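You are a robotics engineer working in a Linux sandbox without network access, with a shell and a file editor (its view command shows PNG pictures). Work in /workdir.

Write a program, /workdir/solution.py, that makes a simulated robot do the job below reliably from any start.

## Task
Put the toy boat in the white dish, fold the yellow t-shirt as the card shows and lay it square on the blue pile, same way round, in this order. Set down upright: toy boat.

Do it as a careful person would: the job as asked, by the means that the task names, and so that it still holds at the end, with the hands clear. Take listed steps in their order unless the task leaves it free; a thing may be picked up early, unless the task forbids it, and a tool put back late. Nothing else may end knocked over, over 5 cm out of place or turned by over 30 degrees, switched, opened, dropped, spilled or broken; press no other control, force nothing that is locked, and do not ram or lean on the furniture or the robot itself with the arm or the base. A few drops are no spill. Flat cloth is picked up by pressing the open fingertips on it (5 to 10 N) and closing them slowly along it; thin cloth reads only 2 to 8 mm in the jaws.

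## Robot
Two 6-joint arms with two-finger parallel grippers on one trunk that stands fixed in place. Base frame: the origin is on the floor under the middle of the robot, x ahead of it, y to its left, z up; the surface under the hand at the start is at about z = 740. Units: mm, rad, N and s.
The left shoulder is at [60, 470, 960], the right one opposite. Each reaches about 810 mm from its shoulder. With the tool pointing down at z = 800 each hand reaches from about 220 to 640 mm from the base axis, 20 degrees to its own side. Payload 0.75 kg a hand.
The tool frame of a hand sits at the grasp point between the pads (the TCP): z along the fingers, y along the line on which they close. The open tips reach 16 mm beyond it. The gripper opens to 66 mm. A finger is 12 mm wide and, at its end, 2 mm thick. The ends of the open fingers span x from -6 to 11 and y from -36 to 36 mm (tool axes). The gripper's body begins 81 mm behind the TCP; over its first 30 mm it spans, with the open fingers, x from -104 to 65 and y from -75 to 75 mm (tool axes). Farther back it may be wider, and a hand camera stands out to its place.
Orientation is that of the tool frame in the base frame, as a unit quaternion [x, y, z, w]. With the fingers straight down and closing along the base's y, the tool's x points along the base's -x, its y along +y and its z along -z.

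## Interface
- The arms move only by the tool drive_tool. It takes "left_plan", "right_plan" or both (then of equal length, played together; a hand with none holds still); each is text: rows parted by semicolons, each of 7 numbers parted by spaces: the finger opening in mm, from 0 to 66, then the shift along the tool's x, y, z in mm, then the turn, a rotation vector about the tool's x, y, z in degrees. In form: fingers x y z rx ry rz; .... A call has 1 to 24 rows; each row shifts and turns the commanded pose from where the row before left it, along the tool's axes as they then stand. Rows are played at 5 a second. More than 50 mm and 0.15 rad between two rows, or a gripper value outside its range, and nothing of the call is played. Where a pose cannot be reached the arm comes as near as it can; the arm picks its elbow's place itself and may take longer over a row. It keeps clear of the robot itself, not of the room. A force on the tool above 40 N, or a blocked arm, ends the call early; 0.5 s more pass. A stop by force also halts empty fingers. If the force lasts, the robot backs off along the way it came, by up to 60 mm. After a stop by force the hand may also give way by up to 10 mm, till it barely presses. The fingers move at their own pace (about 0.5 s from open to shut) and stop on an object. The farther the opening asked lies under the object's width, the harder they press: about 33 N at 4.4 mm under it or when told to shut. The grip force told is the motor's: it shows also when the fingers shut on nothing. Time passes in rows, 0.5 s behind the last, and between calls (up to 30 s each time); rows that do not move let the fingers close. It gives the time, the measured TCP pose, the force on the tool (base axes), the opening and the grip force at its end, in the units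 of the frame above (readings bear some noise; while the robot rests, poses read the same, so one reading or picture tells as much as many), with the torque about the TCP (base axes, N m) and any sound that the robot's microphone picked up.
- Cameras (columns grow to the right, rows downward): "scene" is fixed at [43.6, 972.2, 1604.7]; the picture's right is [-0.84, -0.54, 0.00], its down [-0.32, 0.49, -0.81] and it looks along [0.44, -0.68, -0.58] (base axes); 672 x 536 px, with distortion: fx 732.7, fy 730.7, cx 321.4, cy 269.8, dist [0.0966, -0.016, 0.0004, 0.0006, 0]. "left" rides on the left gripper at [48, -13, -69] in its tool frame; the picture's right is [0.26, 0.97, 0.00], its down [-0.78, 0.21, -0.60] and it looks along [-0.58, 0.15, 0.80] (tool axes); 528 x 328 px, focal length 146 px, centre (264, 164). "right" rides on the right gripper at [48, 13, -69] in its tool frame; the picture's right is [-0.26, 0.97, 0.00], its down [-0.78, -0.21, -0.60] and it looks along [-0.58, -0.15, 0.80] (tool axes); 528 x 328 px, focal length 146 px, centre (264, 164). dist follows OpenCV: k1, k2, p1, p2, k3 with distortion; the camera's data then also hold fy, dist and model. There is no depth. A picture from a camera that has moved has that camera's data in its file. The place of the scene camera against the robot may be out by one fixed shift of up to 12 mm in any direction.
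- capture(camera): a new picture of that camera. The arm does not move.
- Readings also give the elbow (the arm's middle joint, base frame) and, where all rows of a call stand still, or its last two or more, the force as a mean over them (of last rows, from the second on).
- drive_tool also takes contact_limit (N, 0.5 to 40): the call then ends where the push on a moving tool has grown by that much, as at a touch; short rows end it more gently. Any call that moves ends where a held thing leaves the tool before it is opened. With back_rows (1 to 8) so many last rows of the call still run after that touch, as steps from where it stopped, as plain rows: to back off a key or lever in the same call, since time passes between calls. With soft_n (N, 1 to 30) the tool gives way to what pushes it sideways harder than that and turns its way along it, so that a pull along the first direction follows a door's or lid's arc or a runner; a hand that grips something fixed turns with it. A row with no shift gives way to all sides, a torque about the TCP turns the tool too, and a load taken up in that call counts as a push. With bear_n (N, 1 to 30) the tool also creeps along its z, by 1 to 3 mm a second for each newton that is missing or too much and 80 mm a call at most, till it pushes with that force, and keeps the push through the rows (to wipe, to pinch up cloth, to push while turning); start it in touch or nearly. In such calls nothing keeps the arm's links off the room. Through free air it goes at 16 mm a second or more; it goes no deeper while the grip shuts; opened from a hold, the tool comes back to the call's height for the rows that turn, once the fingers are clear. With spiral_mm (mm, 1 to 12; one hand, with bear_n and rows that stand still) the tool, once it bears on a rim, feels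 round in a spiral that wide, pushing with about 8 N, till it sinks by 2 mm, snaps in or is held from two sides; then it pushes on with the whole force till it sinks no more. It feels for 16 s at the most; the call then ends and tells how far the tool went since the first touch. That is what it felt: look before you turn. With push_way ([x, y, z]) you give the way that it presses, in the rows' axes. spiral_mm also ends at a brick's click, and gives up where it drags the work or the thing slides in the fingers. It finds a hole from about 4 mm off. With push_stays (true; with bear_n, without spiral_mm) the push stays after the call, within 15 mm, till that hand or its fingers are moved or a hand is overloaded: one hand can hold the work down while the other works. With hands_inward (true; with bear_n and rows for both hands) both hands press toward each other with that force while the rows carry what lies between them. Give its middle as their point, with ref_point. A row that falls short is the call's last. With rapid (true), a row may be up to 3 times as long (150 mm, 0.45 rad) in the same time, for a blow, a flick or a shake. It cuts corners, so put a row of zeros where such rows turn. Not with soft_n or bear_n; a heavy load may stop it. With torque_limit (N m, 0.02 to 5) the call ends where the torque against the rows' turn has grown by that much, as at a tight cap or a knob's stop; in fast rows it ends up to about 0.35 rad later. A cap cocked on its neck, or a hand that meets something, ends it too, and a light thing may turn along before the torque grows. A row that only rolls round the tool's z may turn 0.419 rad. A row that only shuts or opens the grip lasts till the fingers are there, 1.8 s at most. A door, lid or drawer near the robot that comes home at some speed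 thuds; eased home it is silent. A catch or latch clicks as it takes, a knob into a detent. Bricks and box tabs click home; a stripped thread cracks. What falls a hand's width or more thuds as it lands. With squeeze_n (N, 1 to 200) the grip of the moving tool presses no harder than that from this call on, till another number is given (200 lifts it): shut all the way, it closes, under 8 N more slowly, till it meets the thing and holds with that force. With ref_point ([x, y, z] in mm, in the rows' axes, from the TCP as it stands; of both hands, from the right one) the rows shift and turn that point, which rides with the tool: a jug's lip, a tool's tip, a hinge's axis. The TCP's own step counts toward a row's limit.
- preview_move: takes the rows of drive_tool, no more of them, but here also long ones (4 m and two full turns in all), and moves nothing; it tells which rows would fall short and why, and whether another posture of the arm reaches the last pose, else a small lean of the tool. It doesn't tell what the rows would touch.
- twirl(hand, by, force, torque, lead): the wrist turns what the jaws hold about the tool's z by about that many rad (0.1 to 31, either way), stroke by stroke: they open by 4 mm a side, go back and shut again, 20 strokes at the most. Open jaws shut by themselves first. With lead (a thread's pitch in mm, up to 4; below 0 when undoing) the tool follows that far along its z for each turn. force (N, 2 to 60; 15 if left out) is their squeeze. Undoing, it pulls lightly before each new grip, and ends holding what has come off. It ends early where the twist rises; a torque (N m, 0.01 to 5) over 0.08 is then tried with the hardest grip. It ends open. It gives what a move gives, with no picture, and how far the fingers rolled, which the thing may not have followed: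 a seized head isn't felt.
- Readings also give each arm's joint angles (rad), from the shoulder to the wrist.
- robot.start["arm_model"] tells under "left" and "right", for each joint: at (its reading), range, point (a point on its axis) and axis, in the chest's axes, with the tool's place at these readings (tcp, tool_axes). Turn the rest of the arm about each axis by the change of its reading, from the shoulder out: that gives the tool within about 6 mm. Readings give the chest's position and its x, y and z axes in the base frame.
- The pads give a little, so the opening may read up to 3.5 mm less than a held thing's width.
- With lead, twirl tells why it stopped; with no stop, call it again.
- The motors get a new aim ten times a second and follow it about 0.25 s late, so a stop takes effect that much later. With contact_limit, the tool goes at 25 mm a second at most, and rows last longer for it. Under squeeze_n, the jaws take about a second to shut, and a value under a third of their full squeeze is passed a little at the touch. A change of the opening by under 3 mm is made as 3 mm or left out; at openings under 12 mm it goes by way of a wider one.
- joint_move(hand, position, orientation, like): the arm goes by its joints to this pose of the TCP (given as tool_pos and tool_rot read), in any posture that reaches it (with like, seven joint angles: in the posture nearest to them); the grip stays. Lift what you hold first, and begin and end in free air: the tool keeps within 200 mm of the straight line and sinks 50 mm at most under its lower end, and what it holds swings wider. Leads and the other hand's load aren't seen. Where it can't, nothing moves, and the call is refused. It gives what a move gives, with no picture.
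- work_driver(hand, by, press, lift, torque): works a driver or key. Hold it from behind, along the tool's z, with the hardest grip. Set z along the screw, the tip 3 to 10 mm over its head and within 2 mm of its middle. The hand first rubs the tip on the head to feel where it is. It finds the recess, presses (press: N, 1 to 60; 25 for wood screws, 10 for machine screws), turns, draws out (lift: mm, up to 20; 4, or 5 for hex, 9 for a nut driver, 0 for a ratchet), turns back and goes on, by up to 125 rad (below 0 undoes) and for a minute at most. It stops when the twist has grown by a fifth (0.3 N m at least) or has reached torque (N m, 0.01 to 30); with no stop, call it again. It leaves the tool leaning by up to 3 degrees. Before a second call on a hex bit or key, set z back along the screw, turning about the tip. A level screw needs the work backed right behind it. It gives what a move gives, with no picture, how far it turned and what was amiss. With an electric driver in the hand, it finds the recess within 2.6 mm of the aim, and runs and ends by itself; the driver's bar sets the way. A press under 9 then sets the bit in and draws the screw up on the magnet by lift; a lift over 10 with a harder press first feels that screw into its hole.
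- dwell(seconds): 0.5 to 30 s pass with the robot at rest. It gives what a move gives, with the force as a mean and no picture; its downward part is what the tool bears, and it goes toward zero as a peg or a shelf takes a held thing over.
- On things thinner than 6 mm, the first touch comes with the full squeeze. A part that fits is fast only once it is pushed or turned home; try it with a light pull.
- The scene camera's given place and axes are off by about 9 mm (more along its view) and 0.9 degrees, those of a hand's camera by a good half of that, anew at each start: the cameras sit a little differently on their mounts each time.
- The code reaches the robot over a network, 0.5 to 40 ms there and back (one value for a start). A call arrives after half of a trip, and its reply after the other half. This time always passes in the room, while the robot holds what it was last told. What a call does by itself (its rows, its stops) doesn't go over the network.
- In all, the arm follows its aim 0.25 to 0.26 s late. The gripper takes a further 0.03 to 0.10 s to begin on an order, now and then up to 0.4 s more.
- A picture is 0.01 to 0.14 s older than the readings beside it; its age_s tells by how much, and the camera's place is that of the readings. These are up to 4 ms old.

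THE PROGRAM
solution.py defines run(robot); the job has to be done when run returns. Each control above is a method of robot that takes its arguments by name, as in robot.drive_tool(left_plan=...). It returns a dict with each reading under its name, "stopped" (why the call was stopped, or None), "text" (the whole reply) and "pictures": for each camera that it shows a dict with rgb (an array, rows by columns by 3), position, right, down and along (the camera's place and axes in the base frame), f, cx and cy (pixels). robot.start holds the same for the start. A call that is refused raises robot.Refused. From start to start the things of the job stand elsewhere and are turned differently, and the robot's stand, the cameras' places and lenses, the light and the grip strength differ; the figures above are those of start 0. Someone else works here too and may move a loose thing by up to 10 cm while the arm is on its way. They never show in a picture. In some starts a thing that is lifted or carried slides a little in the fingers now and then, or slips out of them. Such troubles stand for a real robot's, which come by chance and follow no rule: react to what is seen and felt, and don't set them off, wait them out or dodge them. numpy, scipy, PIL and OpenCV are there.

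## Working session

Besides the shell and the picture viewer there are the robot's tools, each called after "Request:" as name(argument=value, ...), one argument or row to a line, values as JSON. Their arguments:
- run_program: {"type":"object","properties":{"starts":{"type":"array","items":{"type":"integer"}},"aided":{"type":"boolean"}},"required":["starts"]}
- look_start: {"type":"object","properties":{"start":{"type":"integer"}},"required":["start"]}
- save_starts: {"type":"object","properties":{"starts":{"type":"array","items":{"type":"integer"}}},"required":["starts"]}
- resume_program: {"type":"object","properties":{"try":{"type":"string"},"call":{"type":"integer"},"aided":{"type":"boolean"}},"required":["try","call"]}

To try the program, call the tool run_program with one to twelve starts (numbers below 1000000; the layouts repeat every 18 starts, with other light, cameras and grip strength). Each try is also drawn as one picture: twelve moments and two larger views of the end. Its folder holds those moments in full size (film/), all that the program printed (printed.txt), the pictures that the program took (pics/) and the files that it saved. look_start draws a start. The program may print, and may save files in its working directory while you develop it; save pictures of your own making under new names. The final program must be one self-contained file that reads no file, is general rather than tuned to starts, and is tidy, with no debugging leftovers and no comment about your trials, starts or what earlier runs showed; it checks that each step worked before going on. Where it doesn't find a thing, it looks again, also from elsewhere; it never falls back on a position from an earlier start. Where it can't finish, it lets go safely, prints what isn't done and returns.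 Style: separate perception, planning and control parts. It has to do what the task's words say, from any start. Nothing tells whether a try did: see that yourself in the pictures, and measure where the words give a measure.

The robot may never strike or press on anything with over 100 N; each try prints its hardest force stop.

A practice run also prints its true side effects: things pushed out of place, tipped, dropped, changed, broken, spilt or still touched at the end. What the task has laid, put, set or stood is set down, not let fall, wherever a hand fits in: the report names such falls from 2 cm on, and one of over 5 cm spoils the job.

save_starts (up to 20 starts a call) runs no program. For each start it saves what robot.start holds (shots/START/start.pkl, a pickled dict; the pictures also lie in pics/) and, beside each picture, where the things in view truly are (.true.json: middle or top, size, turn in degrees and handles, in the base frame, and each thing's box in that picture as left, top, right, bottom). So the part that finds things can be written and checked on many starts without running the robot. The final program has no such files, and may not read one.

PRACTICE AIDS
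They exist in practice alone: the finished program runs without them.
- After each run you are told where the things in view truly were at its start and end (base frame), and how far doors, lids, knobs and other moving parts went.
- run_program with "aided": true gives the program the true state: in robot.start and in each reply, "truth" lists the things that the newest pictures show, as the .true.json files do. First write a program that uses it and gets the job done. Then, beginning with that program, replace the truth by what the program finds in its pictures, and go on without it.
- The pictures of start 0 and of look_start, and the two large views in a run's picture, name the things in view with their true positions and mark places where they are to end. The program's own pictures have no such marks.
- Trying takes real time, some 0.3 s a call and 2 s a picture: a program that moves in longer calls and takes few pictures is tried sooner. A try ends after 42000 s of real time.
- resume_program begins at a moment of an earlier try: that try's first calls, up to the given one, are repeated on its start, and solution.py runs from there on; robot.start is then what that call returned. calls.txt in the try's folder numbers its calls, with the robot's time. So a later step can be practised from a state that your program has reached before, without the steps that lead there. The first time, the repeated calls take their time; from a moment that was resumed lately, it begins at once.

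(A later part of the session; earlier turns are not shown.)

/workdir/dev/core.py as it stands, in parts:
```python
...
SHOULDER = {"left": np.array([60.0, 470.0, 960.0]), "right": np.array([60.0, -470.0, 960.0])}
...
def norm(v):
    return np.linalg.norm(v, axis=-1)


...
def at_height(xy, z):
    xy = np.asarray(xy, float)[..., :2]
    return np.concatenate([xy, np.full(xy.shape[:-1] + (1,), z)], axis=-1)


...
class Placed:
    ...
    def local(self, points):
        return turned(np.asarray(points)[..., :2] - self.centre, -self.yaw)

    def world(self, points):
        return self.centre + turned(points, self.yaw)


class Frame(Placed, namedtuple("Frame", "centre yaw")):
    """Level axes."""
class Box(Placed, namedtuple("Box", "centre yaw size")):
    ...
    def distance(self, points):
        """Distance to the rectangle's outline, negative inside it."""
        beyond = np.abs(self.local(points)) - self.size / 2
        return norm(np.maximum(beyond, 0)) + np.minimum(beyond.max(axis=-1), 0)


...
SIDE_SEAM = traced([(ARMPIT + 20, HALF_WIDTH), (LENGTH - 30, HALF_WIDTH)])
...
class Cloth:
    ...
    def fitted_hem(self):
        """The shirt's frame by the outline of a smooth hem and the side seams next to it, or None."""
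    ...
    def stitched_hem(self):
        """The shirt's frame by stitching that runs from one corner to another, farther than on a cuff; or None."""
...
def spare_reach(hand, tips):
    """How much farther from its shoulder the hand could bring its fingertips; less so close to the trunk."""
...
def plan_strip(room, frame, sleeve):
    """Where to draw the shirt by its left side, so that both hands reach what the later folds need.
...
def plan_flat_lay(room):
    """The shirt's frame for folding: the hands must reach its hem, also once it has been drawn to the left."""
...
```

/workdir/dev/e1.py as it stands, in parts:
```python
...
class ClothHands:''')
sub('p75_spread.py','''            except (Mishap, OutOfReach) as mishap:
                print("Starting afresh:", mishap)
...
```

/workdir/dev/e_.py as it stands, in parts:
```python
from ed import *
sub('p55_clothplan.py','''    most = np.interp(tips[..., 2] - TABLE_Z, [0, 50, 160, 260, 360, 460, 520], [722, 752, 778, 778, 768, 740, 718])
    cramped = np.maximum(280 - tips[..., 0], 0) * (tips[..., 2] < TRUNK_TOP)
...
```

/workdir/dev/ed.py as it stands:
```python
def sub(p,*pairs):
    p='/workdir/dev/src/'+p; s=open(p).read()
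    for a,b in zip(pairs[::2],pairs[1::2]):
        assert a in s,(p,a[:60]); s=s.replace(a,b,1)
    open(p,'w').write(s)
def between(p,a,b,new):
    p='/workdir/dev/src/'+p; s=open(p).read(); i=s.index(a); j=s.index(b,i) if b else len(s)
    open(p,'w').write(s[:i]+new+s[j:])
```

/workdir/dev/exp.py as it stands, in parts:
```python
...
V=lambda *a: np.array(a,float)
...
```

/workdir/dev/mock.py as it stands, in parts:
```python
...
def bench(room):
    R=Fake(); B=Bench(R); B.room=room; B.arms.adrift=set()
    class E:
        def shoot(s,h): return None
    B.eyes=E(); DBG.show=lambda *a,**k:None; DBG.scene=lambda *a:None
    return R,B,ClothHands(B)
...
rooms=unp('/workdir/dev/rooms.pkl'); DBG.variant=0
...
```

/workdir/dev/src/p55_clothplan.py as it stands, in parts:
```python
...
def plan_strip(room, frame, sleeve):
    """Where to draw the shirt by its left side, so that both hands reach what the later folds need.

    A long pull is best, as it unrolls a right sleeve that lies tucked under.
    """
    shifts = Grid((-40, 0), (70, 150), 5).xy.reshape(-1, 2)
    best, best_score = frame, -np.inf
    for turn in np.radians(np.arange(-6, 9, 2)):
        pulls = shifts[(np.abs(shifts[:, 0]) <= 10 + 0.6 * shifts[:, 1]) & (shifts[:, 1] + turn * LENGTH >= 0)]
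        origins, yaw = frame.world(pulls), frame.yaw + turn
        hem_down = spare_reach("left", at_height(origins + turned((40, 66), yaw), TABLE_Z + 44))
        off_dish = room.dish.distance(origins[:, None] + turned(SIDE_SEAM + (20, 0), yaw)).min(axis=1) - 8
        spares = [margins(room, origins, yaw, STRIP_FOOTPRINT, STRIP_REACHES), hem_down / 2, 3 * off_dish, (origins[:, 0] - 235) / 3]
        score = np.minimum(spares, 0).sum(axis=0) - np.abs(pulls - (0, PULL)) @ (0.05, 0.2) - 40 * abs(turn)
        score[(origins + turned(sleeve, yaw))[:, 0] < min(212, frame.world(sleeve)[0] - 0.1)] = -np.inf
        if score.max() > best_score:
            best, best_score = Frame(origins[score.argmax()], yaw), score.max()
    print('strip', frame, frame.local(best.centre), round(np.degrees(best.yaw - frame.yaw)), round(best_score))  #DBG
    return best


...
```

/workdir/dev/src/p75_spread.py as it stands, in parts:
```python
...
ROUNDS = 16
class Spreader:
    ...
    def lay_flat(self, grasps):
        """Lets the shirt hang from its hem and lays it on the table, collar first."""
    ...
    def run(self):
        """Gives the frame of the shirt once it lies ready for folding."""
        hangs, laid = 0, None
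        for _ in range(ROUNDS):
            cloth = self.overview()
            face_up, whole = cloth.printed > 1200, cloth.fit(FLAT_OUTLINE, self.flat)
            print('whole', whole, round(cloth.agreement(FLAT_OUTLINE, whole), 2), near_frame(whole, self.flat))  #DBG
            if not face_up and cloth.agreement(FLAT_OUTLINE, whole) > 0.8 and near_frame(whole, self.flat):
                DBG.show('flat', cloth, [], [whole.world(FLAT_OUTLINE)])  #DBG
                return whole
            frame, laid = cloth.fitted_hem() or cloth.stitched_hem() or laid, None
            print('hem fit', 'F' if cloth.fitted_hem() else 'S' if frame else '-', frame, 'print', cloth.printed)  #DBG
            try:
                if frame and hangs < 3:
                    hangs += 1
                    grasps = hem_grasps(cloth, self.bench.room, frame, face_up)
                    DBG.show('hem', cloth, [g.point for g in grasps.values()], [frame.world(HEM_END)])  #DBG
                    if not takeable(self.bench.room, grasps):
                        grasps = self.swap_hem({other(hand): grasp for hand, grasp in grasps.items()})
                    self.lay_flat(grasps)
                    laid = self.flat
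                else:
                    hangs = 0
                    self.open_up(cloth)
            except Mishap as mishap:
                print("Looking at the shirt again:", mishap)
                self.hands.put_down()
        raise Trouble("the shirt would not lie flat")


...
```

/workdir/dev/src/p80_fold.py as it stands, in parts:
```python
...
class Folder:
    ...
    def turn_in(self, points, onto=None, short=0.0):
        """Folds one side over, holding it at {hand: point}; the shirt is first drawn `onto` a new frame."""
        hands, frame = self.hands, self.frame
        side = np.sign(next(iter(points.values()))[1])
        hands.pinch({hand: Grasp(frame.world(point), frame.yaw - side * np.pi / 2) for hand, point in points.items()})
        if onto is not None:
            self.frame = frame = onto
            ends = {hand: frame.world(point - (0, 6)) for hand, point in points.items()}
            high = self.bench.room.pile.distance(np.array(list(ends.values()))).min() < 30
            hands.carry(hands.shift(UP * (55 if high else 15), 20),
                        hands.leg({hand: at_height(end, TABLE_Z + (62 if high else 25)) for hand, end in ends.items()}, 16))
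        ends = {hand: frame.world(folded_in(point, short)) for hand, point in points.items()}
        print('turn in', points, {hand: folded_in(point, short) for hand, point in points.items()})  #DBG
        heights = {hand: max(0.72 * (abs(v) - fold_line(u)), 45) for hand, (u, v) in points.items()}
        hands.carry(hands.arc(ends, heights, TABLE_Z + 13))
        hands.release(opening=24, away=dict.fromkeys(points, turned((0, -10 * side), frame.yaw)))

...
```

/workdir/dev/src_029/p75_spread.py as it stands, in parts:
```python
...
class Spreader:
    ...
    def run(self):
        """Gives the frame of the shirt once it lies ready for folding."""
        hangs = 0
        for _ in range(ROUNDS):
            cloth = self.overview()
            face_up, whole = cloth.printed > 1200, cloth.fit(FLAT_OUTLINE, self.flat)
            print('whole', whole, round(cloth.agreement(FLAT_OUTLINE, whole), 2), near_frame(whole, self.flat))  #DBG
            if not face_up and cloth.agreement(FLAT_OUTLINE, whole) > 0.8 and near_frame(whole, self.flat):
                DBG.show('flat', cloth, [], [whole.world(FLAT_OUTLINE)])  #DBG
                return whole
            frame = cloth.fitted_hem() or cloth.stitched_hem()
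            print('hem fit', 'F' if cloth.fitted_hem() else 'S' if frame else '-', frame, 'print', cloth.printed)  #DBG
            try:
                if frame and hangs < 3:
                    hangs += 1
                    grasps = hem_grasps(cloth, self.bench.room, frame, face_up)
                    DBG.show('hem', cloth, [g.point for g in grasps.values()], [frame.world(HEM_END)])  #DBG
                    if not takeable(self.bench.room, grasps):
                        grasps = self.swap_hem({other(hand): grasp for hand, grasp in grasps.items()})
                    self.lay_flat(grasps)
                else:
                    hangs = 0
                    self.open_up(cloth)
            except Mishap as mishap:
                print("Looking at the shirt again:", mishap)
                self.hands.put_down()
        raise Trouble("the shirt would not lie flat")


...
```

View /tmp/m.png

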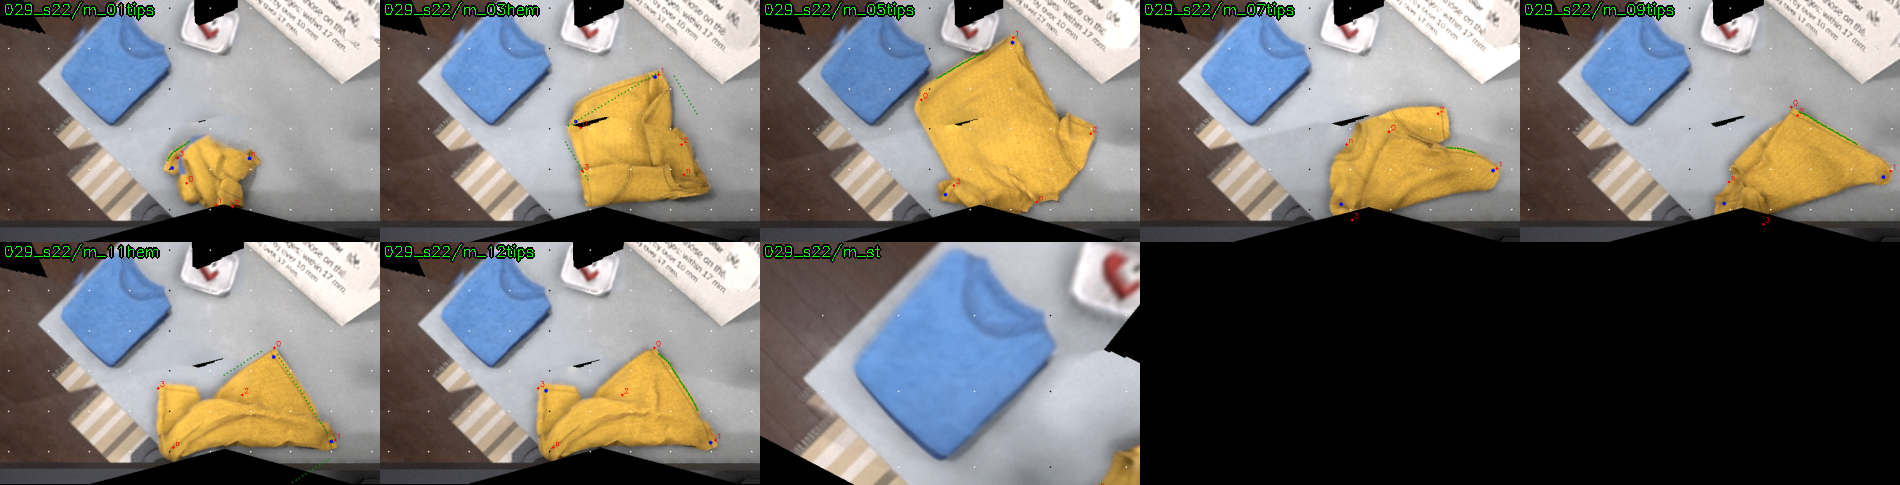

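```bash
cd /workdir/dev; grep -n "slide_off\|HANDS_APART" src/*.py; python3 - <<'E'
from ed import *
sub('p75_spread.py','''            frame = cloth.fitted_hem() or cloth.stitched_hem()
''','''            frame, laid = cloth.fitted_hem() or cloth.stitched_hem() or laid, None
''','''        hangs = 0
        for _ in range(ROUNDS):''','''        hangs, laid = 0, None
        for _ in range(ROUNDS):''','''                    self.lay_flat(grasps)
''','''                    self.lay_flat(grasps)
                    laid = self.flat
''')
E
python3 build.py; cat > t29.py <<'E'
from mock import *
rng=np.random.default_rng(0)
for s in (2,3,4,6,11,12,14,16,0):
    room=rooms[s][0]
    with contextlib.redirect_stdout(io.StringIO()): f=plan_flat_lay(room)
    print(s,f.centre,round(np.degrees(f.yaw)),room.dish.centre)
    for k in range(5):
        g=Frame(f.centre+rng.normal(0,7,2)+(7,-13),f.yaw+rng.normal(0.035,0.03))
        with contextlib.redirect_stdout(io.StringIO()): st=plan_strip(room,g,V(120,208))
        d=lambda h,p,F=st: norm(F.world(p)-SHOULDER[h][:2])
        print('    ',g.centre,round(np.degrees(g.yaw)),'pull',g.local(st.centre),round(np.degrees(st.yaw-g.yaw)),st.centre,'pinch %.0f Lhem %.0f Larc %.0f Ldown %.0f Rhem %.0f dish %.0f pile %.0f'%(d('left',(415,140),g),d('left',(420,70)),d('left',(412,25)),spare_reach('left',at_height(st.world((40,66)),784)),d('right',(420,-70)),room.dish.distance(st.world(SIDE_SEAM+(20,0))).min(),room.pile.distance(st.world(SIDE_SEAM+(20,0))).min()))
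E
python3 t29.py
```

```text
src/p70_cloth.py:127:    def slide_off(self, tips):
src/p80_fold.py:5:HANDS_APART = 126.0
src/p80_fold.py:94:        wider = max(HANDS_APART - (corners["left"] - corners["right"])[1], 0) / 2
src/p85_stack.py:95:        hands.slide_off({hand: over_pile(pile, paths[hand][-1]) for hand in HANDS})
2 [ 236. -336.] 28 [631.  126.7]
     [ 243.9 -349.9] 31 pull [ 50. 105.] 0 [ 232.4 -234.2] pinch 674 Lhem 655 Larc 695 Ldown 57 Rhem 691 dish 61 pile 22
     [ 243.7 -352.7] 31 pull [ 50. 105.] 0 [ 233.3 -236.9] pinch 679 Lhem 661 Larc 701 Ldown 56 Rhem 689 dish 56 pile 28
     [ 252.1 -342.4] 29 pull [ 35. 105.] 2 [ 232.2 -233.5] pinch 692 Lhem 656 Larc 697 Ldown 58 Rhem 690 dish 59 pile 23
     [ 234.1 -353.4] 30 pull [ 55. 105.] 0 [ 229.1 -234.9] pinch 677 Lhem 660 Larc 700 Ldown 53 Rhem 686 dish 56 pile 28
     [ 226.7 -350.5] 28 pull [ 60. 105.] 2 [ 230.7 -229.7] pinch 687 Lhem 659 Larc 700 Ldown 61 Rhem 690 dish 55 pile 26
3 [ 218. -348.] 28 [525.   94.1]
     [ 219.9 -364.8] 29 pull [40. 55.] -4 [ 227.7 -297.2] pinch 681 Lhem 736 Larc 776 Ldown -0 Rhem 646 dish 7 pile 177
     [ 227.9 -353.7] 30 pull [40. 50.] 6 [ 237.8 -290.4] pinch 676 Lhem 662 Larc 705 Ldown 1 Rhem 670 dish -10 pile 106
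     [ 234.6 -365.7] 31 pull [40. 55.] 6 [ 241. -298.] pinch 683 Lhem 663 Larc 706 Ldown -3 Rhem 669 dish -7 pile 108
     [ 231.3 -360.3] 29 pull [35. 45.] 8 [ 240.4 -304.1] pinch 691 Lhem 666 Larc 709 Ldown -10 Rhem 665 dish -6 pile 111
     [ 218.5 -364.2] 30 pull [40. 60.] -6 [ 222.7 -292.2] pinch 672 Lhem 736 Larc 776 Ldown -1 Rhem 642 dish 8 pile 177
4 [ 200. -354.] 34 [647.8 -90.1]
     [ 199.9 -368.5] 36 pull [ 70. 105.] -4 [ 195.4 -242.4] pinch 624 Lhem 628 Larc 670 Ldown -6 Rhem 657 dish 197 pile -29
     [ 210.8 -365.5] 37 pull [ 65. 100.] -4 [ 203.3 -246.5] pinch 622 Lhem 630 Larc 672 Ldown -0 Rhem 662 dish 195 pile -30
     [ 202.4 -367.9] 37 pull [ 70. 105.] -6 [ 194.4 -242. ] pinch 613 Lhem 630 Larc 671 Ldown -7 Rhem 656 dish 195 pile -29
     [ 217.5 -375.8] 39 pull [ 70. 110.] -6 [ 203.5 -246.2] pinch 619 Lhem 630 Larc 672 Ldown 0 Rhem 663 dish 195 pile -31
     [ 216.4 -361.5] 36 pull [55. 90.] -6 [ 207.2 -256.5] pinch 623 Lhem 656 Larc 697 Ldown -0 Rhem 656 dish 169 pile -28
6 [ 230. -336.] 28 [590.6 150.6]
     [ 234.8 -338.8] 33 pull [50. 90.] 0 [ 227.  -236.1] pinch 642 Lhem 635 Larc 677 Ldown 43 Rhem 689 dish 53 pile 0
     [ 249.6 -339.8] 31 pull [ 35. 105.] 0 [ 226.3 -231.6] pinch 674 Lhem 652 Larc 692 Ldown 51 Rhem 686 dish 40 pile 11
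     [ 228.5 -349. ] 31 pull [ 60. 100.] 0 [ 228.2 -232.4] pinch 662 Lhem 650 Larc 691 Ldown 52 Rhem 688 dish 41 pile 10
     [ 228.  -346.2] 31 pull [60. 95.] 0 [ 231.  -233.9] pinch 663 Lhem 656 Larc 696 Ldown 56 Rhem 689 dish 37 pile 15
     [ 241.9 -357.3] 29 pull [ 50. 105.] 2 [ 235.  -241.2] pinch 695 Lhem 663 Larc 703 Ldown 54 Rhem 689 dish 36 pile 23
11 [ 230. -342.] 31 [570.3 130.6]
     [ 233.9 -363.2] 36 pull [55. 75.] 0 [ 234.4 -270.2] pinch 640 Lhem 644 Larc 687 Ldown 15 Rhem 679 dish 39 pile 113
     [ 233.5 -352.7] 33 pull [50. 95.] 0 [ 224.5 -245.7] pinch 658 Lhem 646 Larc 687 Ldown 32 Rhem 680 dish 24 pile 109
     [ 248.1 -345.8] 34 pull [35. 85.] 0 [ 229.4 -255.7] pinch 651 Lhem 645 Larc 687 Ldown 26 Rhem 681 dish 30 pile 110
     [ 221.6 -354.6] 34 pull [60. 85.] 0 [ 223.5 -250.6] pinch 639 Lhem 636 Larc 678 Ldown 22 Rhem 679 dish 32 pile 102
     [ 244.  -359.3] 36 pull [50. 90.] -2 [ 231.3 -257.2] pinch 643 Lhem 647 Larc 689 Ldown 27 Rhem 681 dish 29 pile 111
12 [ 224. -318.] 28 [578.1 168.2]
     [ 221.8 -335.6] 32 pull [ 60. 100.] 0 [ 220.4 -219. ] pinch 644 Lhem 632 Larc 673 Ldown 53 Rhem 691 dish 33 pile 54
     [ 231.3 -317. ] 30 pull [ 40. 100.] 0 [ 215.4 -210.5] pinch 647 Lhem 632 Larc 672 Ldown 57 Rhem 689 dish 31 pile 52
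     [ 226.6 -333.6] 28 pull [ 40. 105.] 0 [ 212.3 -222.2] pinch 673 Lhem 653 Larc 693 Ldown 45 Rhem 676 dish 21 pile 74
     [ 222.1 -326.6] 31 pull [50. 90.] 0 [ 218.6 -223.7] pinch 643 Lhem 638 Larc 679 Ldown 47 Rhem 685 dish 32 pile 60
     [ 240.1 -336.3] 33 pull [ 40. 105.] -2 [ 216.6 -226.4] pinch 648 Lhem 639 Larc 680 Ldown 42 Rhem 682 dish 33 pile 62
14 [ 236. -348.] 31 [611.4  82.6]
     [ 241. -350.] 32 pull [30. 80.] 0 [ 223.7 -266.3] pinch 663 Lhem 661 Larc 703 Ldown 11 Rhem 667 dish 61 pile -13
     [ 237.9 -359.3] 35 pull [40. 65.] 0 [ 233.6 -283. ] pinch 649 Lhem 661 Larc 704 Ldown 4 Rhem 669 dish 64 pile -13
     [ 244.1 -365.1] 31 pull [ 30. 105.] 0 [ 216.3 -259.5] pinch 688 Lhem 663 Larc 704 Ldown 10 Rhem 663 dish 58 pile -13
     [ 233.2 -357.5] 35 pull [45. 65.] 0 [ 233.2 -278.4] pinch 645 Lhem 658 Larc 701 Ldown 8 Rhem 672 dish 66 pile -13
     [ 241.8 -368.5] 35 pull [45. 80.] 0 [ 233.6 -277.1] pinch 660 Lhem 659 Larc 702 Ldown 10 Rhem 672 dish 65 pile -12
16 [ 230. -336.] 28 [562.6 172.3]
     [ 228. -354.] 31 pull [ 55. 105.] 0 [ 221.  -235.7] pinch 666 Lhem 647 Larc 688 Ldown 39 Rhem 680 dish 25 pile 89
     [ 221.2 -346.3] 29 pull [ 55. 105.] 0 [ 218.4 -227.8] pinch 671 Lhem 655 Larc 695 Ldown 47 Rhem 679 dish 16 pile 96
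     [ 237.8 -349.5] 30 pull [ 45. 105.] 0 [ 223.5 -236.2] pinch 675 Lhem 655 Larc 695 Ldown 44 Rhem 681 dish 19 pile 96
     [ 241.9 -354.3] 32 pull [ 45. 105.] 0 [ 223.5 -241.6] pinch 665 Lhem 643 Larc 684 Ldown 34 Rhem 681 dish 30 pile 86
     [ 242.1 -343.1] 32 pull [40. 85.] 0 [ 230.9 -249.8] pinch 661 Lhem 657 Larc 698 Ldown 38 Rhem 682 dish 23 pile 99
0 [ 242. -318.] 28 [560.  222.5]
     [ 254.5 -325.1] 30 pull [ 30. 105.] 0 [ 227.7 -219.2] pinch 671 Lhem 648 Larc 688 Ldown 66 Rhem 694 dish 33 pile 93
     [ 239.  -331.9] 29 pull [ 45. 105.] 0 [ 228.1 -218.2] pinch 676 Lhem 659 Larc 698 Ldown 71 Rhem 692 dish 40 pile 103
     [ 239.  -329.2] 29 pull [ 45. 105.] 0 [ 227.4 -215.5] pinch 671 Lhem 654 Larc 693 Ldown 72 Rhem 694 dish 35 pile 98
     [ 241.8 -338.3] 30 pull [ 45. 105.] 0 [ 227.3 -225. ] pinch 669 Lhem 649 Larc 690 Ldown 60 Rhem 691 dish 37 pile 96
     [ 251.5 -321.7] 30 pull [ 30. 105.] 0 [ 225.  -215.8] pinch 668 Lhem 645 Larc 685 Ldown 66 Rhem 693 dish 31 pile 90
```

```bash
cd /workdir/dev; python3 - <<'E'
from ed import *
sub('p55_clothplan.py','hem_down / 2, 3 * off_dish,','hem_down / 2, off_dish,','np.arange(-6, 9, 2)','np.arange(-6, 11, 2)')
sub('p80_fold.py','''            high = self.bench.room.pile.distance(np.array(list(ends.values()))).min() < 30
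''','''            high = min(thing.distance(end) for thing in (room.pile, room.dish) for end in ends.values()) < 26
''','''        hands, frame = self.hands, self.frame
        side = np.sign''','''        hands, frame, room = self.hands, self.frame, self.bench.room
        side = np.sign''')
E
python3 build.py; python3 t29.py | sed -n 7,12p; python3 t14.py 1 | cut -c1-200;  python3 t14.py 2 | cut -c1-200; cat ../solution.py
```

```text
3 [ 218. -348.] 28 [525.   94.1]
     [ 219.9 -364.8] 29 pull [45. 65.] 4 [ 227.1 -286.1] pinch 681 Lhem 668 Larc 711 Ldown -6 Rhem 661 dish -14 pile 113
     [ 227.9 -353.7] 30 pull [40. 50.] 6 [ 237.8 -290.4] pinch 676 Lhem 662 Larc 705 Ldown 1 Rhem 670 dish -10 pile 106
     [ 234.6 -365.7] 31 pull [40. 70.] 4 [ 233.3 -285. ] pinch 683 Lhem 664 Larc 706 Ldown 2 Rhem 668 dish -13 pile 107
     [ 231.3 -360.3] 29 pull [35. 60.] 6 [ 233.2 -290.9] pinch 691 Lhem 667 Larc 709 Ldown -4 Rhem 665 dish -12 pile 111
     [ 218.5 -364.2] 30 pull [50. 75.] 2 [ 223.7 -274.2] pinch 672 Lhem 666 Larc 708 Ldown 3 Rhem 663 dish -18 pile 109
0 [ 220.8 -212. ] 30 t 201 held 69 near 17 5.5  off 98
1 [ 228.9 -221.6] 31 t 198 held 70 near 16 5.4  off 30
2 [ 228.1 -239. ] 29 t 182 held 70 near 14 5.0  off 0
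3 [ 229.2 -281.9] 33 t 182 held 70 near 17 4.7  off 0
4 [ 202.3 -242.2] 32 t 182 held 70 near 6 4.9  off 0
5 [ 229.7 -224.4] 31 t 199 held 70 near 16 5.5  off 62
6 [ 232.6 -241.7] 31 t 181 held 69 near 14 4.9  off 0
7 [ 226.4 -223.3] 29 t 202 held 70 near 15 5.1  off 102
8 [ 223.4 -215.3] 29 t 204 held 70 near 15 5.2  off 154
9 [ 229.2 -231.3] 29 t 199 held 70 near 14 4.9  off 62
10 [ 225.4 -217.2] 29 t 201 held 70 near 14 5.3  off 78
11 [ 224.3 -253.6] 32 t 201 held 71 near 17 5.0  off 62
12 [ 209.  -230.2] 27 t 182 held 70 near 14 5.1  off 0
13 [ 229.4 -236.1] 30 t 181 held 70 near 18 4.4  off 0
14 [ 231.7 -274.6] 34 t 184 held 71 near 11 4.7  off 0
15 [ 224.6 -216.2] 28 t 201 held 70 near 14 5.0  off 66
16 [ 224.8 -240.1] 31 t 203 held 72 near 16 5.0  off 54
17 [ 231.9 -229.9] 29 t 200 held 70 near 15 5.1  off 94
0 [ 221.5 -215.4] 32 t 201 held 70 near 16 5.2  off 98
1 [ 224.9 -213.4] 29 t 198 held 70 near 15 5.2  off 30
2 [ 227.9 -232.3] 29 t 181 held 69 near 15 4.4  off 0
3 [ 231.6 -285.4] 34 t 183 held 70 near 19 4.1  off 0
4 [ 196.1 -253.6] 29 t 182 held 69 near 15 4.3  off 0
5 [ 228.9 -222.5] 30 t 199 held 70 near 15 4.8  off 62
6 [ 232.1 -240.6] 33 t 182 held 71 near 15 4.4  off 0
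7 [ 227.6 -226.9] 32 t 203 held 71 near 15 4.9  off 102
8 [ 221.5 -215.8] 32 t 204 held 70 near 15 4.8  off 154
9 [ 228.7 -225.6] 28 t 199 held 70 near 14 4.4  off 62
10 [ 226.6 -218. ] 28 t 201 held 70 near 15 4.7  off 78
11 [ 226.3 -248.8] 33 t 200 held 70 near 7 4.2  off 62
12 [ 218.3 -220.5] 33 t 182 held 70 near 16 5.0  off 0
13 [ 223.2 -214.3] 30 t 182 held 70 near 14 5.1  off 0
14 [ 220.2 -261.1] 31 t 184 held 71 near 3 4.7  off 0
15 [ 225.8 -220.8] 30 t 201 held 70 near 15 5.2  off 66
16 [ 228.1 -242.1] 31 t 203 held 72 near 14 4.6  off 54
17 [ 227.6 -230.7] 29 t 200 held 70 near 14 4.4  off 94
import sys; sys.path.insert(0,'/workdir/dev')
from exp import *
def run(robot):
    core.ROUNDS=7; whole(robot,1)
```

Request:
run_program(
  starts=[24,25,26,27,28,29,30,31,32,35,39,40],
  aided=true,
)

```text
start 24: the program ran to its end; ended at 300 s after 253 calls; force stops 0; side effects: none; picture: runs/030_start24/film.png
truly, at the start (base frame, mm): toy boat middle [508.0, -210.0, 757.0], turned 146.0 degrees; white dish top [580.0, 152.0, 745.0], turned -73.0 degrees; yellow t-shirt middle [397.0, -59.0, 768.0], its own corners (two of the hem, then the upper outer ends) [[341.0, -26.0, 742.0], [346.0, -118.0, 742.0], [369.0, -152.0, 741.0], [376.0, 31.0, 741.0]], the middle of its top edge [489.0, -105.0, 742.0], 20% lying open; folded blue t-shirt middle [350.0, 206.0, 771.0], turned -94.0 degrees; folded blue t-shirt middle [348.0, 194.0, 750.0], turned -96.0 degrees; white dish middle [580.0, 152.0, 751.0], turned -73.0 degrees
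truly, at the end (base frame, mm): toy boat middle [583.0, 150.0, 762.0], turned 148.0 degrees; white dish top [580.0, 152.0, 745.0], turned -73.0 degrees; yellow t-shirt middle [326.0, 201.0, 797.0], its own corners (two of the hem, then the upper outer ends) [[412.0, 240.0, 786.0], [381.0, 139.0, 795.0], [303.0, 156.0, 793.0], [385.0, 173.0, 787.0]], the middle of its top edge [445.0, 197.0, 783.0], 28% lying open; folded blue t-shirt middle [350.0, 206.0, 771.0], turned -94.0 degrees; folded blue t-shirt middle [348.0, 194.0, 750.0], turned -96.0 degrees; white dish middle [580.0, 152.0, 751.0], turned -73.0 degrees

start 25: the program ran to its end; ended at 295 s after 239 calls; force stops 0; side effects: none; picture: runs/030_start25/film.png
truly, at the start (base frame, mm): toy boat middle [415.0, -81.0, 757.0], turned -151.0 degrees; white dish top [664.0, 261.0, 745.0], turned -88.0 degrees; yellow t-shirt middle [339.0, 81.0, 768.0], its own corners (two of the hem, then the upper outer ends) [[286.0, 119.0, 742.0], [284.0, 27.0, 742.0], [303.0, -9.0, 741.0], [325.0, 173.0, 741.0]], the middle of its top edge [426.0, 29.0, 742.0], 21% lying open; folded blue t-shirt middle [396.0, 371.0, 771.0], turned -107.0 degrees; folded blue t-shirt middle [391.0, 364.0, 750.0], turned -110.0 degrees; white dish middle [664.0, 261.0, 751.0], turned -88.0 degrees
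truly, at the end (base frame, mm): toy boat middle [668.0, 258.0, 762.0], turned 162.0 degrees; white dish top [664.0, 261.0, 745.0], turned -88.0 degrees; yellow t-shirt middle [367.0, 380.0, 797.0], its own corners (two of the hem, then the upper outer ends) [[467.0, 401.0, 787.0], [423.0, 319.0, 791.0], [371.0, 320.0, 793.0], [408.0, 405.0, 799.0]], the middle of its top edge [486.0, 394.0, 783.0], 27% lying open; folded blue t-shirt middle [396.0, 372.0, 771.0], turned -105.0 degrees; folded blue t-shirt middle [395.0, 367.0, 750.0], turned -105.0 degrees; white dish middle [664.0, 261.0, 751.0], turned -88.0 degrees

start 26: the program ran to its end; ended at 320 s after 255 calls; force stops 0; side effects: none; picture: runs/030_start26/film.png
truly, at the start (base frame, mm): toy boat middle [555.0, -153.0, 757.0], turned 97.0 degrees; white dish top [600.0, 291.0, 745.0], turned -94.0 degrees; yellow t-shirt middle [389.0, 104.0, 768.0], its own corners (two of the hem, then the upper outer ends) [[323.0, 110.0, 742.0], [368.0, 30.0, 742.0], [402.0, 9.0, 741.0], [330.0, 177.0, 741.0]], the middle of its top edge [490.0, 102.0, 742.0], 20% lying open; folded blue t-shirt middle [395.0, 403.0, 771.0], turned -99.0 degrees; folded blue t-shirt middle [392.0, 389.0, 750.0], turned -102.0 degrees; white dish middle [600.0, 291.0, 751.0], turned -94.0 degrees
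truly, at the end (base frame, mm): toy boat middle [600.0, 294.0, 762.0], turned -17.0 degrees; white dish top [600.0, 291.0, 745.0], turned -94.0 degrees; yellow t-shirt middle [367.0, 402.0, 798.0], its own corners (two of the hem, then the upper outer ends) [[448.0, 427.0, 786.0], [393.0, 326.0, 783.0], [414.0, 322.0, 788.0], [413.0, 396.0, 792.0]], the middle of its top edge [492.0, 396.0, 783.0], 28% lying open; folded blue t-shirt middle [391.0, 405.0, 771.0], turned -97.0 degrees; folded blue t-shirt middle [391.0, 399.0, 750.0], turned -97.0 degrees; white dish middle [600.0, 291.0, 751.0], turned -94.0 degrees

start 27: the program ran to its end; ended at 315 s after 253 calls; force stops 0; side effects: none; picture: runs/030_start27/film.png
truly, at the start (base frame, mm): toy boat middle [483.0, -72.0, 757.0], turned -88.0 degrees; white dish top [596.0, 211.0, 745.0], turned -121.0 degrees; yellow t-shirt middle [426.0, 55.0, 768.0], its own corners (two of the hem, then the upper outer ends) [[362.0, 68.0, 742.0], [397.0, -17.0, 742.0], [429.0, -41.0, 741.0], [375.0, 134.0, 741.0]], the middle of its top edge [527.0, 43.0, 742.0], 20% lying open; folded blue t-shirt middle [354.0, 308.0, 771.0], turned -90.0 degrees; folded blue t-shirt middle [353.0, 298.0, 750.0], turned -93.0 degrees; white dish middle [596.0, 211.0, 751.0], turned -121.0 degrees
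truly, at the end (base frame, mm): toy boat middle [611.0, 279.0, 762.0], turned -19.0 degrees; white dish top [608.0, 279.0, 745.0], turned -120.0 degrees; yellow t-shirt middle [341.0, 308.0, 797.0], its own corners (two of the hem, then the upper outer ends) [[428.0, 363.0, 787.0], [416.0, 252.0, 789.0], [345.0, 287.0, 792.0], [388.0, 314.0, 794.0]], the middle of its top edge [460.0, 313.0, 783.0], 28% lying open; folded blue t-shirt middle [351.0, 311.0, 771.0], turned -88.0 degrees; folded blue t-shirt middle [355.0, 311.0, 750.0], turned -89.0 degrees; white dish middle [608.0, 279.0, 751.0], turned -120.0 degrees

start 28: the program ran to its end; ended at 323 s after 262 calls; force stops 0; side effects: none; picture: runs/030_start28/film.png
truly, at the start (base frame, mm): toy boat middle [411.0, -225.0, 757.0], turned -130.0 degrees; white dish top [568.0, 261.0, 745.0], turned -85.0 degrees; yellow t-shirt middle [402.0, 19.0, 768.0], its own corners (two of the hem, then the upper outer ends) [[340.0, 39.0, 742.0], [366.0, -49.0, 742.0], [395.0, -77.0, 741.0], [361.0, 103.0, 741.0]], the middle of its top edge [501.0, -4.0, 742.0], 20% lying open; folded blue t-shirt middle [360.0, 293.0, 771.0], turned -85.0 degrees; folded blue t-shirt middle [362.0, 287.0, 750.0], turned -88.0 degrees; white dish middle [568.0, 261.0, 751.0], turned -85.0 degrees
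truly, at the end (base frame, mm): toy boat middle [569.0, 261.0, 762.0], turned -23.0 degrees; white dish top [567.0, 261.0, 745.0], turned -85.0 degrees; yellow t-shirt middle [334.0, 293.0, 798.0], its own corners (two of the hem, then the upper outer ends) [[406.0, 374.0, 783.0], [410.0, 250.0, 790.0], [319.0, 286.0, 793.0], [390.0, 332.0, 787.0]], the middle of its top edge [447.0, 324.0, 783.0], 27% lying open; folded blue t-shirt middle [354.0, 298.0, 771.0], turned -83.0 degrees; folded blue t-shirt middle [357.0, 303.0, 750.0], turned -84.0 degrees; white dish middle [567.0, 261.0, 751.0], turned -85.0 degrees

start 29: the program ran to its end; ended at 296 s after 235 calls; force stops 0; side effects: none; picture: runs/030_start29/film.png
truly, at the start (base frame, mm): toy boat middle [503.0, -167.0, 757.0], turned 130.0 degrees; white dish top [570.0, 132.0, 745.0], turned -58.0 degrees; yellow t-shirt middle [413.0, 27.0, 768.0], its own corners (two of the hem, then the upper outer ends) [[348.0, 20.0, 742.0], [407.0, -50.0, 742.0], [445.0, -64.0, 741.0], [342.0, 87.0, 741.0]], the middle of its top edge [513.0, 45.0, 742.0], 20% lying open; folded blue t-shirt middle [347.0, 306.0, 771.0], turned -90.0 degrees; folded blue t-shirt middle [346.0, 297.0, 750.0], turned -93.0 degrees; white dish middle [570.0, 132.0, 751.0], turned -58.0 degrees
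truly, at the end (base frame, mm): toy boat middle [575.0, 128.0, 762.0], turned -34.0 degrees; white dish top [570.0, 132.0, 745.0], turned -58.0 degrees; yellow t-shirt middle [443.0, -146.0, 748.0], its own corners (two of the hem, then the upper outer ends) [[606.0, -1.0, 755.0], [633.0, -119.0, 757.0], [377.0, -258.0, 763.0], [372.0, -210.0, 747.0]], the middle of its top edge [266.0, -231.0, 743.0], 51% lying open; folded blue t-shirt middle [347.0, 306.0, 771.0], turned -90.0 degrees; folded blue t-shirt middle [346.0, 297.0, 750.0], turned -93.0 degrees; white dish middle [570.0, 132.0, 751.0], turned -58.0 degrees

start 30: the program ran to its end; ended at 290 s after 245 calls; force stops 1, the hardest at 40 N; side effects: none; picture: runs/030_start30/film.png
truly, at the start (base frame, mm): toy boat middle [600.0, -210.0, 757.0], turned -110.0 degrees; white dish top [579.0, 171.0, 745.0], turned -88.0 degrees; yellow t-shirt middle [318.0, -35.0, 768.0], its own corners (two of the hem, then the upper outer ends) [[260.0, -4.0, 742.0], [270.0, -96.0, 742.0], [294.0, -128.0, 741.0], [292.0, 55.0, 741.0]], the middle of its top edge [411.0, -76.0, 742.0], 21% lying open; folded blue t-shirt middle [313.0, 236.0, 771.0], turned -85.0 degrees; folded blue t-shirt middle [315.0, 230.0, 750.0], turned -87.0 degrees; white dish middle [579.0, 171.0, 751.0], turned -88.0 degrees
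truly, at the end (base frame, mm): toy boat middle [580.0, 171.0, 762.0], turned 150.0 degrees; white dish top [578.0, 171.0, 745.0], turned -88.0 degrees; yellow t-shirt middle [317.0, -202.0, 749.0], its own corners (two of the hem, then the upper outer ends) [[343.0, -435.0, 741.0], [464.0, -275.0, 742.0], [278.0, -5.0, 747.0], [439.0, -185.0, 756.0]], the middle of its top edge [242.0, -87.0, 747.0], 52% lying open; folded blue t-shirt middle [313.0, 236.0, 771.0], turned -85.0 degrees; folded blue t-shirt middle [315.0, 230.0, 750.0], turned -87.0 degrees; white dish middle [578.0, 171.0, 751.0], turned -88.0 degrees

start 31: the program ran to its end; ended at 313 s after 264 calls; force stops 0; side effects: none; picture: runs/030_start31/film.png
truly, at the start (base frame, mm): toy boat middle [490.0, -223.0, 757.0], turned -3.0 degrees; white dish top [626.0, 190.0, 745.0], turned -91.0 degrees; yellow t-shirt middle [359.0, 9.0, 768.0], its own corners (two of the hem, then the upper outer ends) [[294.0, 4.0, 742.0], [351.0, -68.0, 742.0], [389.0, -82.0, 741.0], [289.0, 71.0, 741.0]], the middle of its top edge [460.0, 25.0, 742.0], 20% lying open; folded blue t-shirt middle [347.0, 278.0, 771.0], turned -97.0 degrees; folded blue t-shirt middle [345.0, 264.0, 750.0], turned -100.0 degrees; white dish middle [626.0, 190.0, 751.0], turned -91.0 degrees
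truly, at the end (base frame, mm): toy boat middle [627.0, 190.0, 762.0], turned -25.0 degrees; white dish top [626.0, 190.0, 745.0], turned -91.0 degrees; yellow t-shirt middle [331.0, -193.0, 747.0], its own corners (two of the hem, then the upper outer ends) [[452.0, -158.0, 757.0], [378.0, -431.0, 743.0], [512.0, -272.0, 741.0], [275.0, 2.0, 758.0]], the middle of its top edge [372.0, -54.0, 742.0], 54% lying open; folded blue t-shirt middle [347.0, 279.0, 771.0], turned -97.0 degrees; folded blue t-shirt middle [345.0, 264.0, 750.0], turned -100.0 degrees; white dish middle [626.0, 190.0, 751.0], turned -91.0 degrees

start 32: the program ran to its end; ended at 286 s after 239 calls; force stops 0; side effects: none; picture: runs/030_start32/film.png
truly, at the start (base frame, mm): toy boat middle [501.0, -267.0, 757.0], turned -68.0 degrees; white dish top [614.0, 88.0, 745.0], turned -115.0 degrees; yellow t-shirt middle [378.0, -110.0, 768.0], its own corners (two of the hem, then the upper outer ends) [[317.0, -84.0, 742.0], [335.0, -175.0, 742.0], [362.0, -205.0, 741.0], [344.0, -23.0, 741.0]], the middle of its top edge [474.0, -142.0, 742.0], 20% lying open; folded blue t-shirt middle [392.0, 160.0, 771.0], turned -91.0 degrees; folded blue t-shirt middle [391.0, 150.0, 750.0], turned -93.0 degrees; white dish middle [614.0, 88.0, 751.0], turned -115.0 degrees
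truly, at the end (base frame, mm): yellow t-shirt middle [377.0, 162.0, 797.0], its own corners (two of the hem, then the upper outer ends) [[484.0, 216.0, 788.0], [452.0, 111.0, 793.0], [401.0, 158.0, 800.0], [424.0, 158.0, 806.0]], the middle of its top edge [489.0, 170.0, 784.0], 27% lying open; folded blue t-shirt middle [391.0, 161.0, 771.0], turned -91.0 degrees; folded blue t-shirt middle [391.0, 150.0, 750.0], turned -93.0 degrees

start 35: the program ran to its end; ended at 356 s after 290 calls; force stops 0; side effects: none; picture: runs/030_start35/film.png
truly, at the start (base frame, mm): toy boat middle [469.0, -184.0, 757.0], turned -18.0 degrees; white dish top [590.0, 237.0, 745.0], turned -61.0 degrees; yellow t-shirt middle [440.0, 32.0, 768.0], its own corners (two of the hem, then the upper outer ends) [[375.0, 28.0, 742.0], [430.0, -45.0, 742.0], [468.0, -61.0, 741.0], [372.0, 95.0, 741.0]], the middle of its top edge [541.0, 45.0, 742.0], 21% lying open; folded blue t-shirt middle [352.0, 302.0, 771.0], turned -82.0 degrees; folded blue t-shirt middle [354.0, 299.0, 750.0], turned -85.0 degrees; white dish middle [590.0, 237.0, 751.0], turned -61.0 degrees
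truly, at the end (base frame, mm): toy boat middle [590.0, 237.0, 762.0], turned -24.0 degrees; white dish top [590.0, 237.0, 745.0], turned -61.0 degrees; yellow t-shirt middle [357.0, 329.0, 789.0], its own corners (two of the hem, then the upper outer ends) [[410.0, 360.0, 799.0], [384.0, 203.0, 763.0], [481.0, 245.0, 741.0], [398.0, 317.0, 798.0]], the middle of its top edge [432.0, 412.0, 752.0], 35% lying open; folded blue t-shirt middle [347.0, 307.0, 771.0], turned -81.0 degrees; folded blue t-shirt middle [351.0, 311.0, 750.0], turned -81.0 degrees; white dish middle [590.0, 237.0, 751.0], turned -61.0 degrees

start 39: the program ran to its end; ended at 235 s after 198 calls; force stops 0; side effects: none; picture: runs/030_start39/film.png
truly, at the start (base frame, mm): toy boat middle [537.0, -186.0, 757.0], turned 161.0 degrees; white dish top [529.0, 99.0, 745.0], turned -86.0 degrees; yellow t-shirt middle [341.0, -30.0, 768.0], its own corners (two of the hem, then the upper outer ends) [[278.0, -13.0, 742.0], [308.0, -100.0, 742.0], [338.0, -127.0, 741.0], [296.0, 52.0, 741.0]], the middle of its top edge [441.0, -49.0, 742.0], 20% lying open; folded blue t-shirt middle [320.0, 261.0, 771.0], turned -92.0 degrees; folded blue t-shirt middle [318.0, 251.0, 750.0], turned -94.0 degrees; white dish middle [529.0, 99.0, 751.0], turned -86.0 degrees
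truly, at the end (base frame, mm): yellow t-shirt middle [440.0, -163.0, 749.0], its own corners (two of the hem, then the upper outer ends) [[603.0, -17.0, 769.0], [610.0, -160.0, 753.0], [382.0, -282.0, 769.0], [335.0, -184.0, 760.0]], the middle of its top edge [257.0, -238.0, 742.0], 48% lying open; folded blue t-shirt middle [320.0, 261.0, 771.0], turned -92.0 degrees; folded blue t-shirt middle [318.0, 251.0, 750.0], turned -94.0 degrees; white dish middle [528.0, 100.0, 751.0], turned -86.0 degrees

start 40: the program ran to its end; ended at 268 s after 219 calls; force stops 0; side effects: none; picture: runs/030_start40/film.png
truly, at the start (base frame, mm): toy boat middle [478.0, -294.0, 757.0], turned 48.0 degrees; white dish top [644.0, -90.0, 745.0], turned -106.0 degrees; yellow t-shirt middle [288.0, -103.0, 768.0], its own corners (two of the hem, then the upper outer ends) [[265.0, -41.0, 742.0], [211.0, -115.0, 742.0], [207.0, -156.0, 741.0], [329.0, -19.0, 741.0]], the middle of its top edge [329.0, -196.0, 742.0], 21% lying open; folded blue t-shirt middle [547.0, 131.0, 771.0], turned -133.0 degrees; folding card middle [712.0, -322.0, 872.0], turned -131.0 degrees; folded blue t-shirt middle [540.0, 125.0, 750.0], turned -136.0 degrees; white dish middle [644.0, -90.0, 751.0], turned -106.0 degrees
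truly, at the end (base frame, mm): toy boat middle [650.0, -86.0, 762.0], turned 33.0 degrees; white dish top [644.0, -90.0, 745.0], turned -106.0 degrees; yellow t-shirt middle [301.0, -217.0, 749.0], its own corners (two of the hem, then the upper outer ends) [[212.0, 25.0, 742.0], [404.0, -135.0, 750.0], [311.0, -440.0, 759.0], [436.0, -100.0, 741.0]], the middle of its top edge [372.0, -349.0, 742.0], 51% lying open; folded blue t-shirt middle [547.0, 131.0, 771.0], turned -133.0 degrees; folded blue t-shirt middle [540.0, 125.0, 750.0], turned -136.0 degrees; folding card middle [712.0, -322.0, 872.0], turned -131.0 degrees
```

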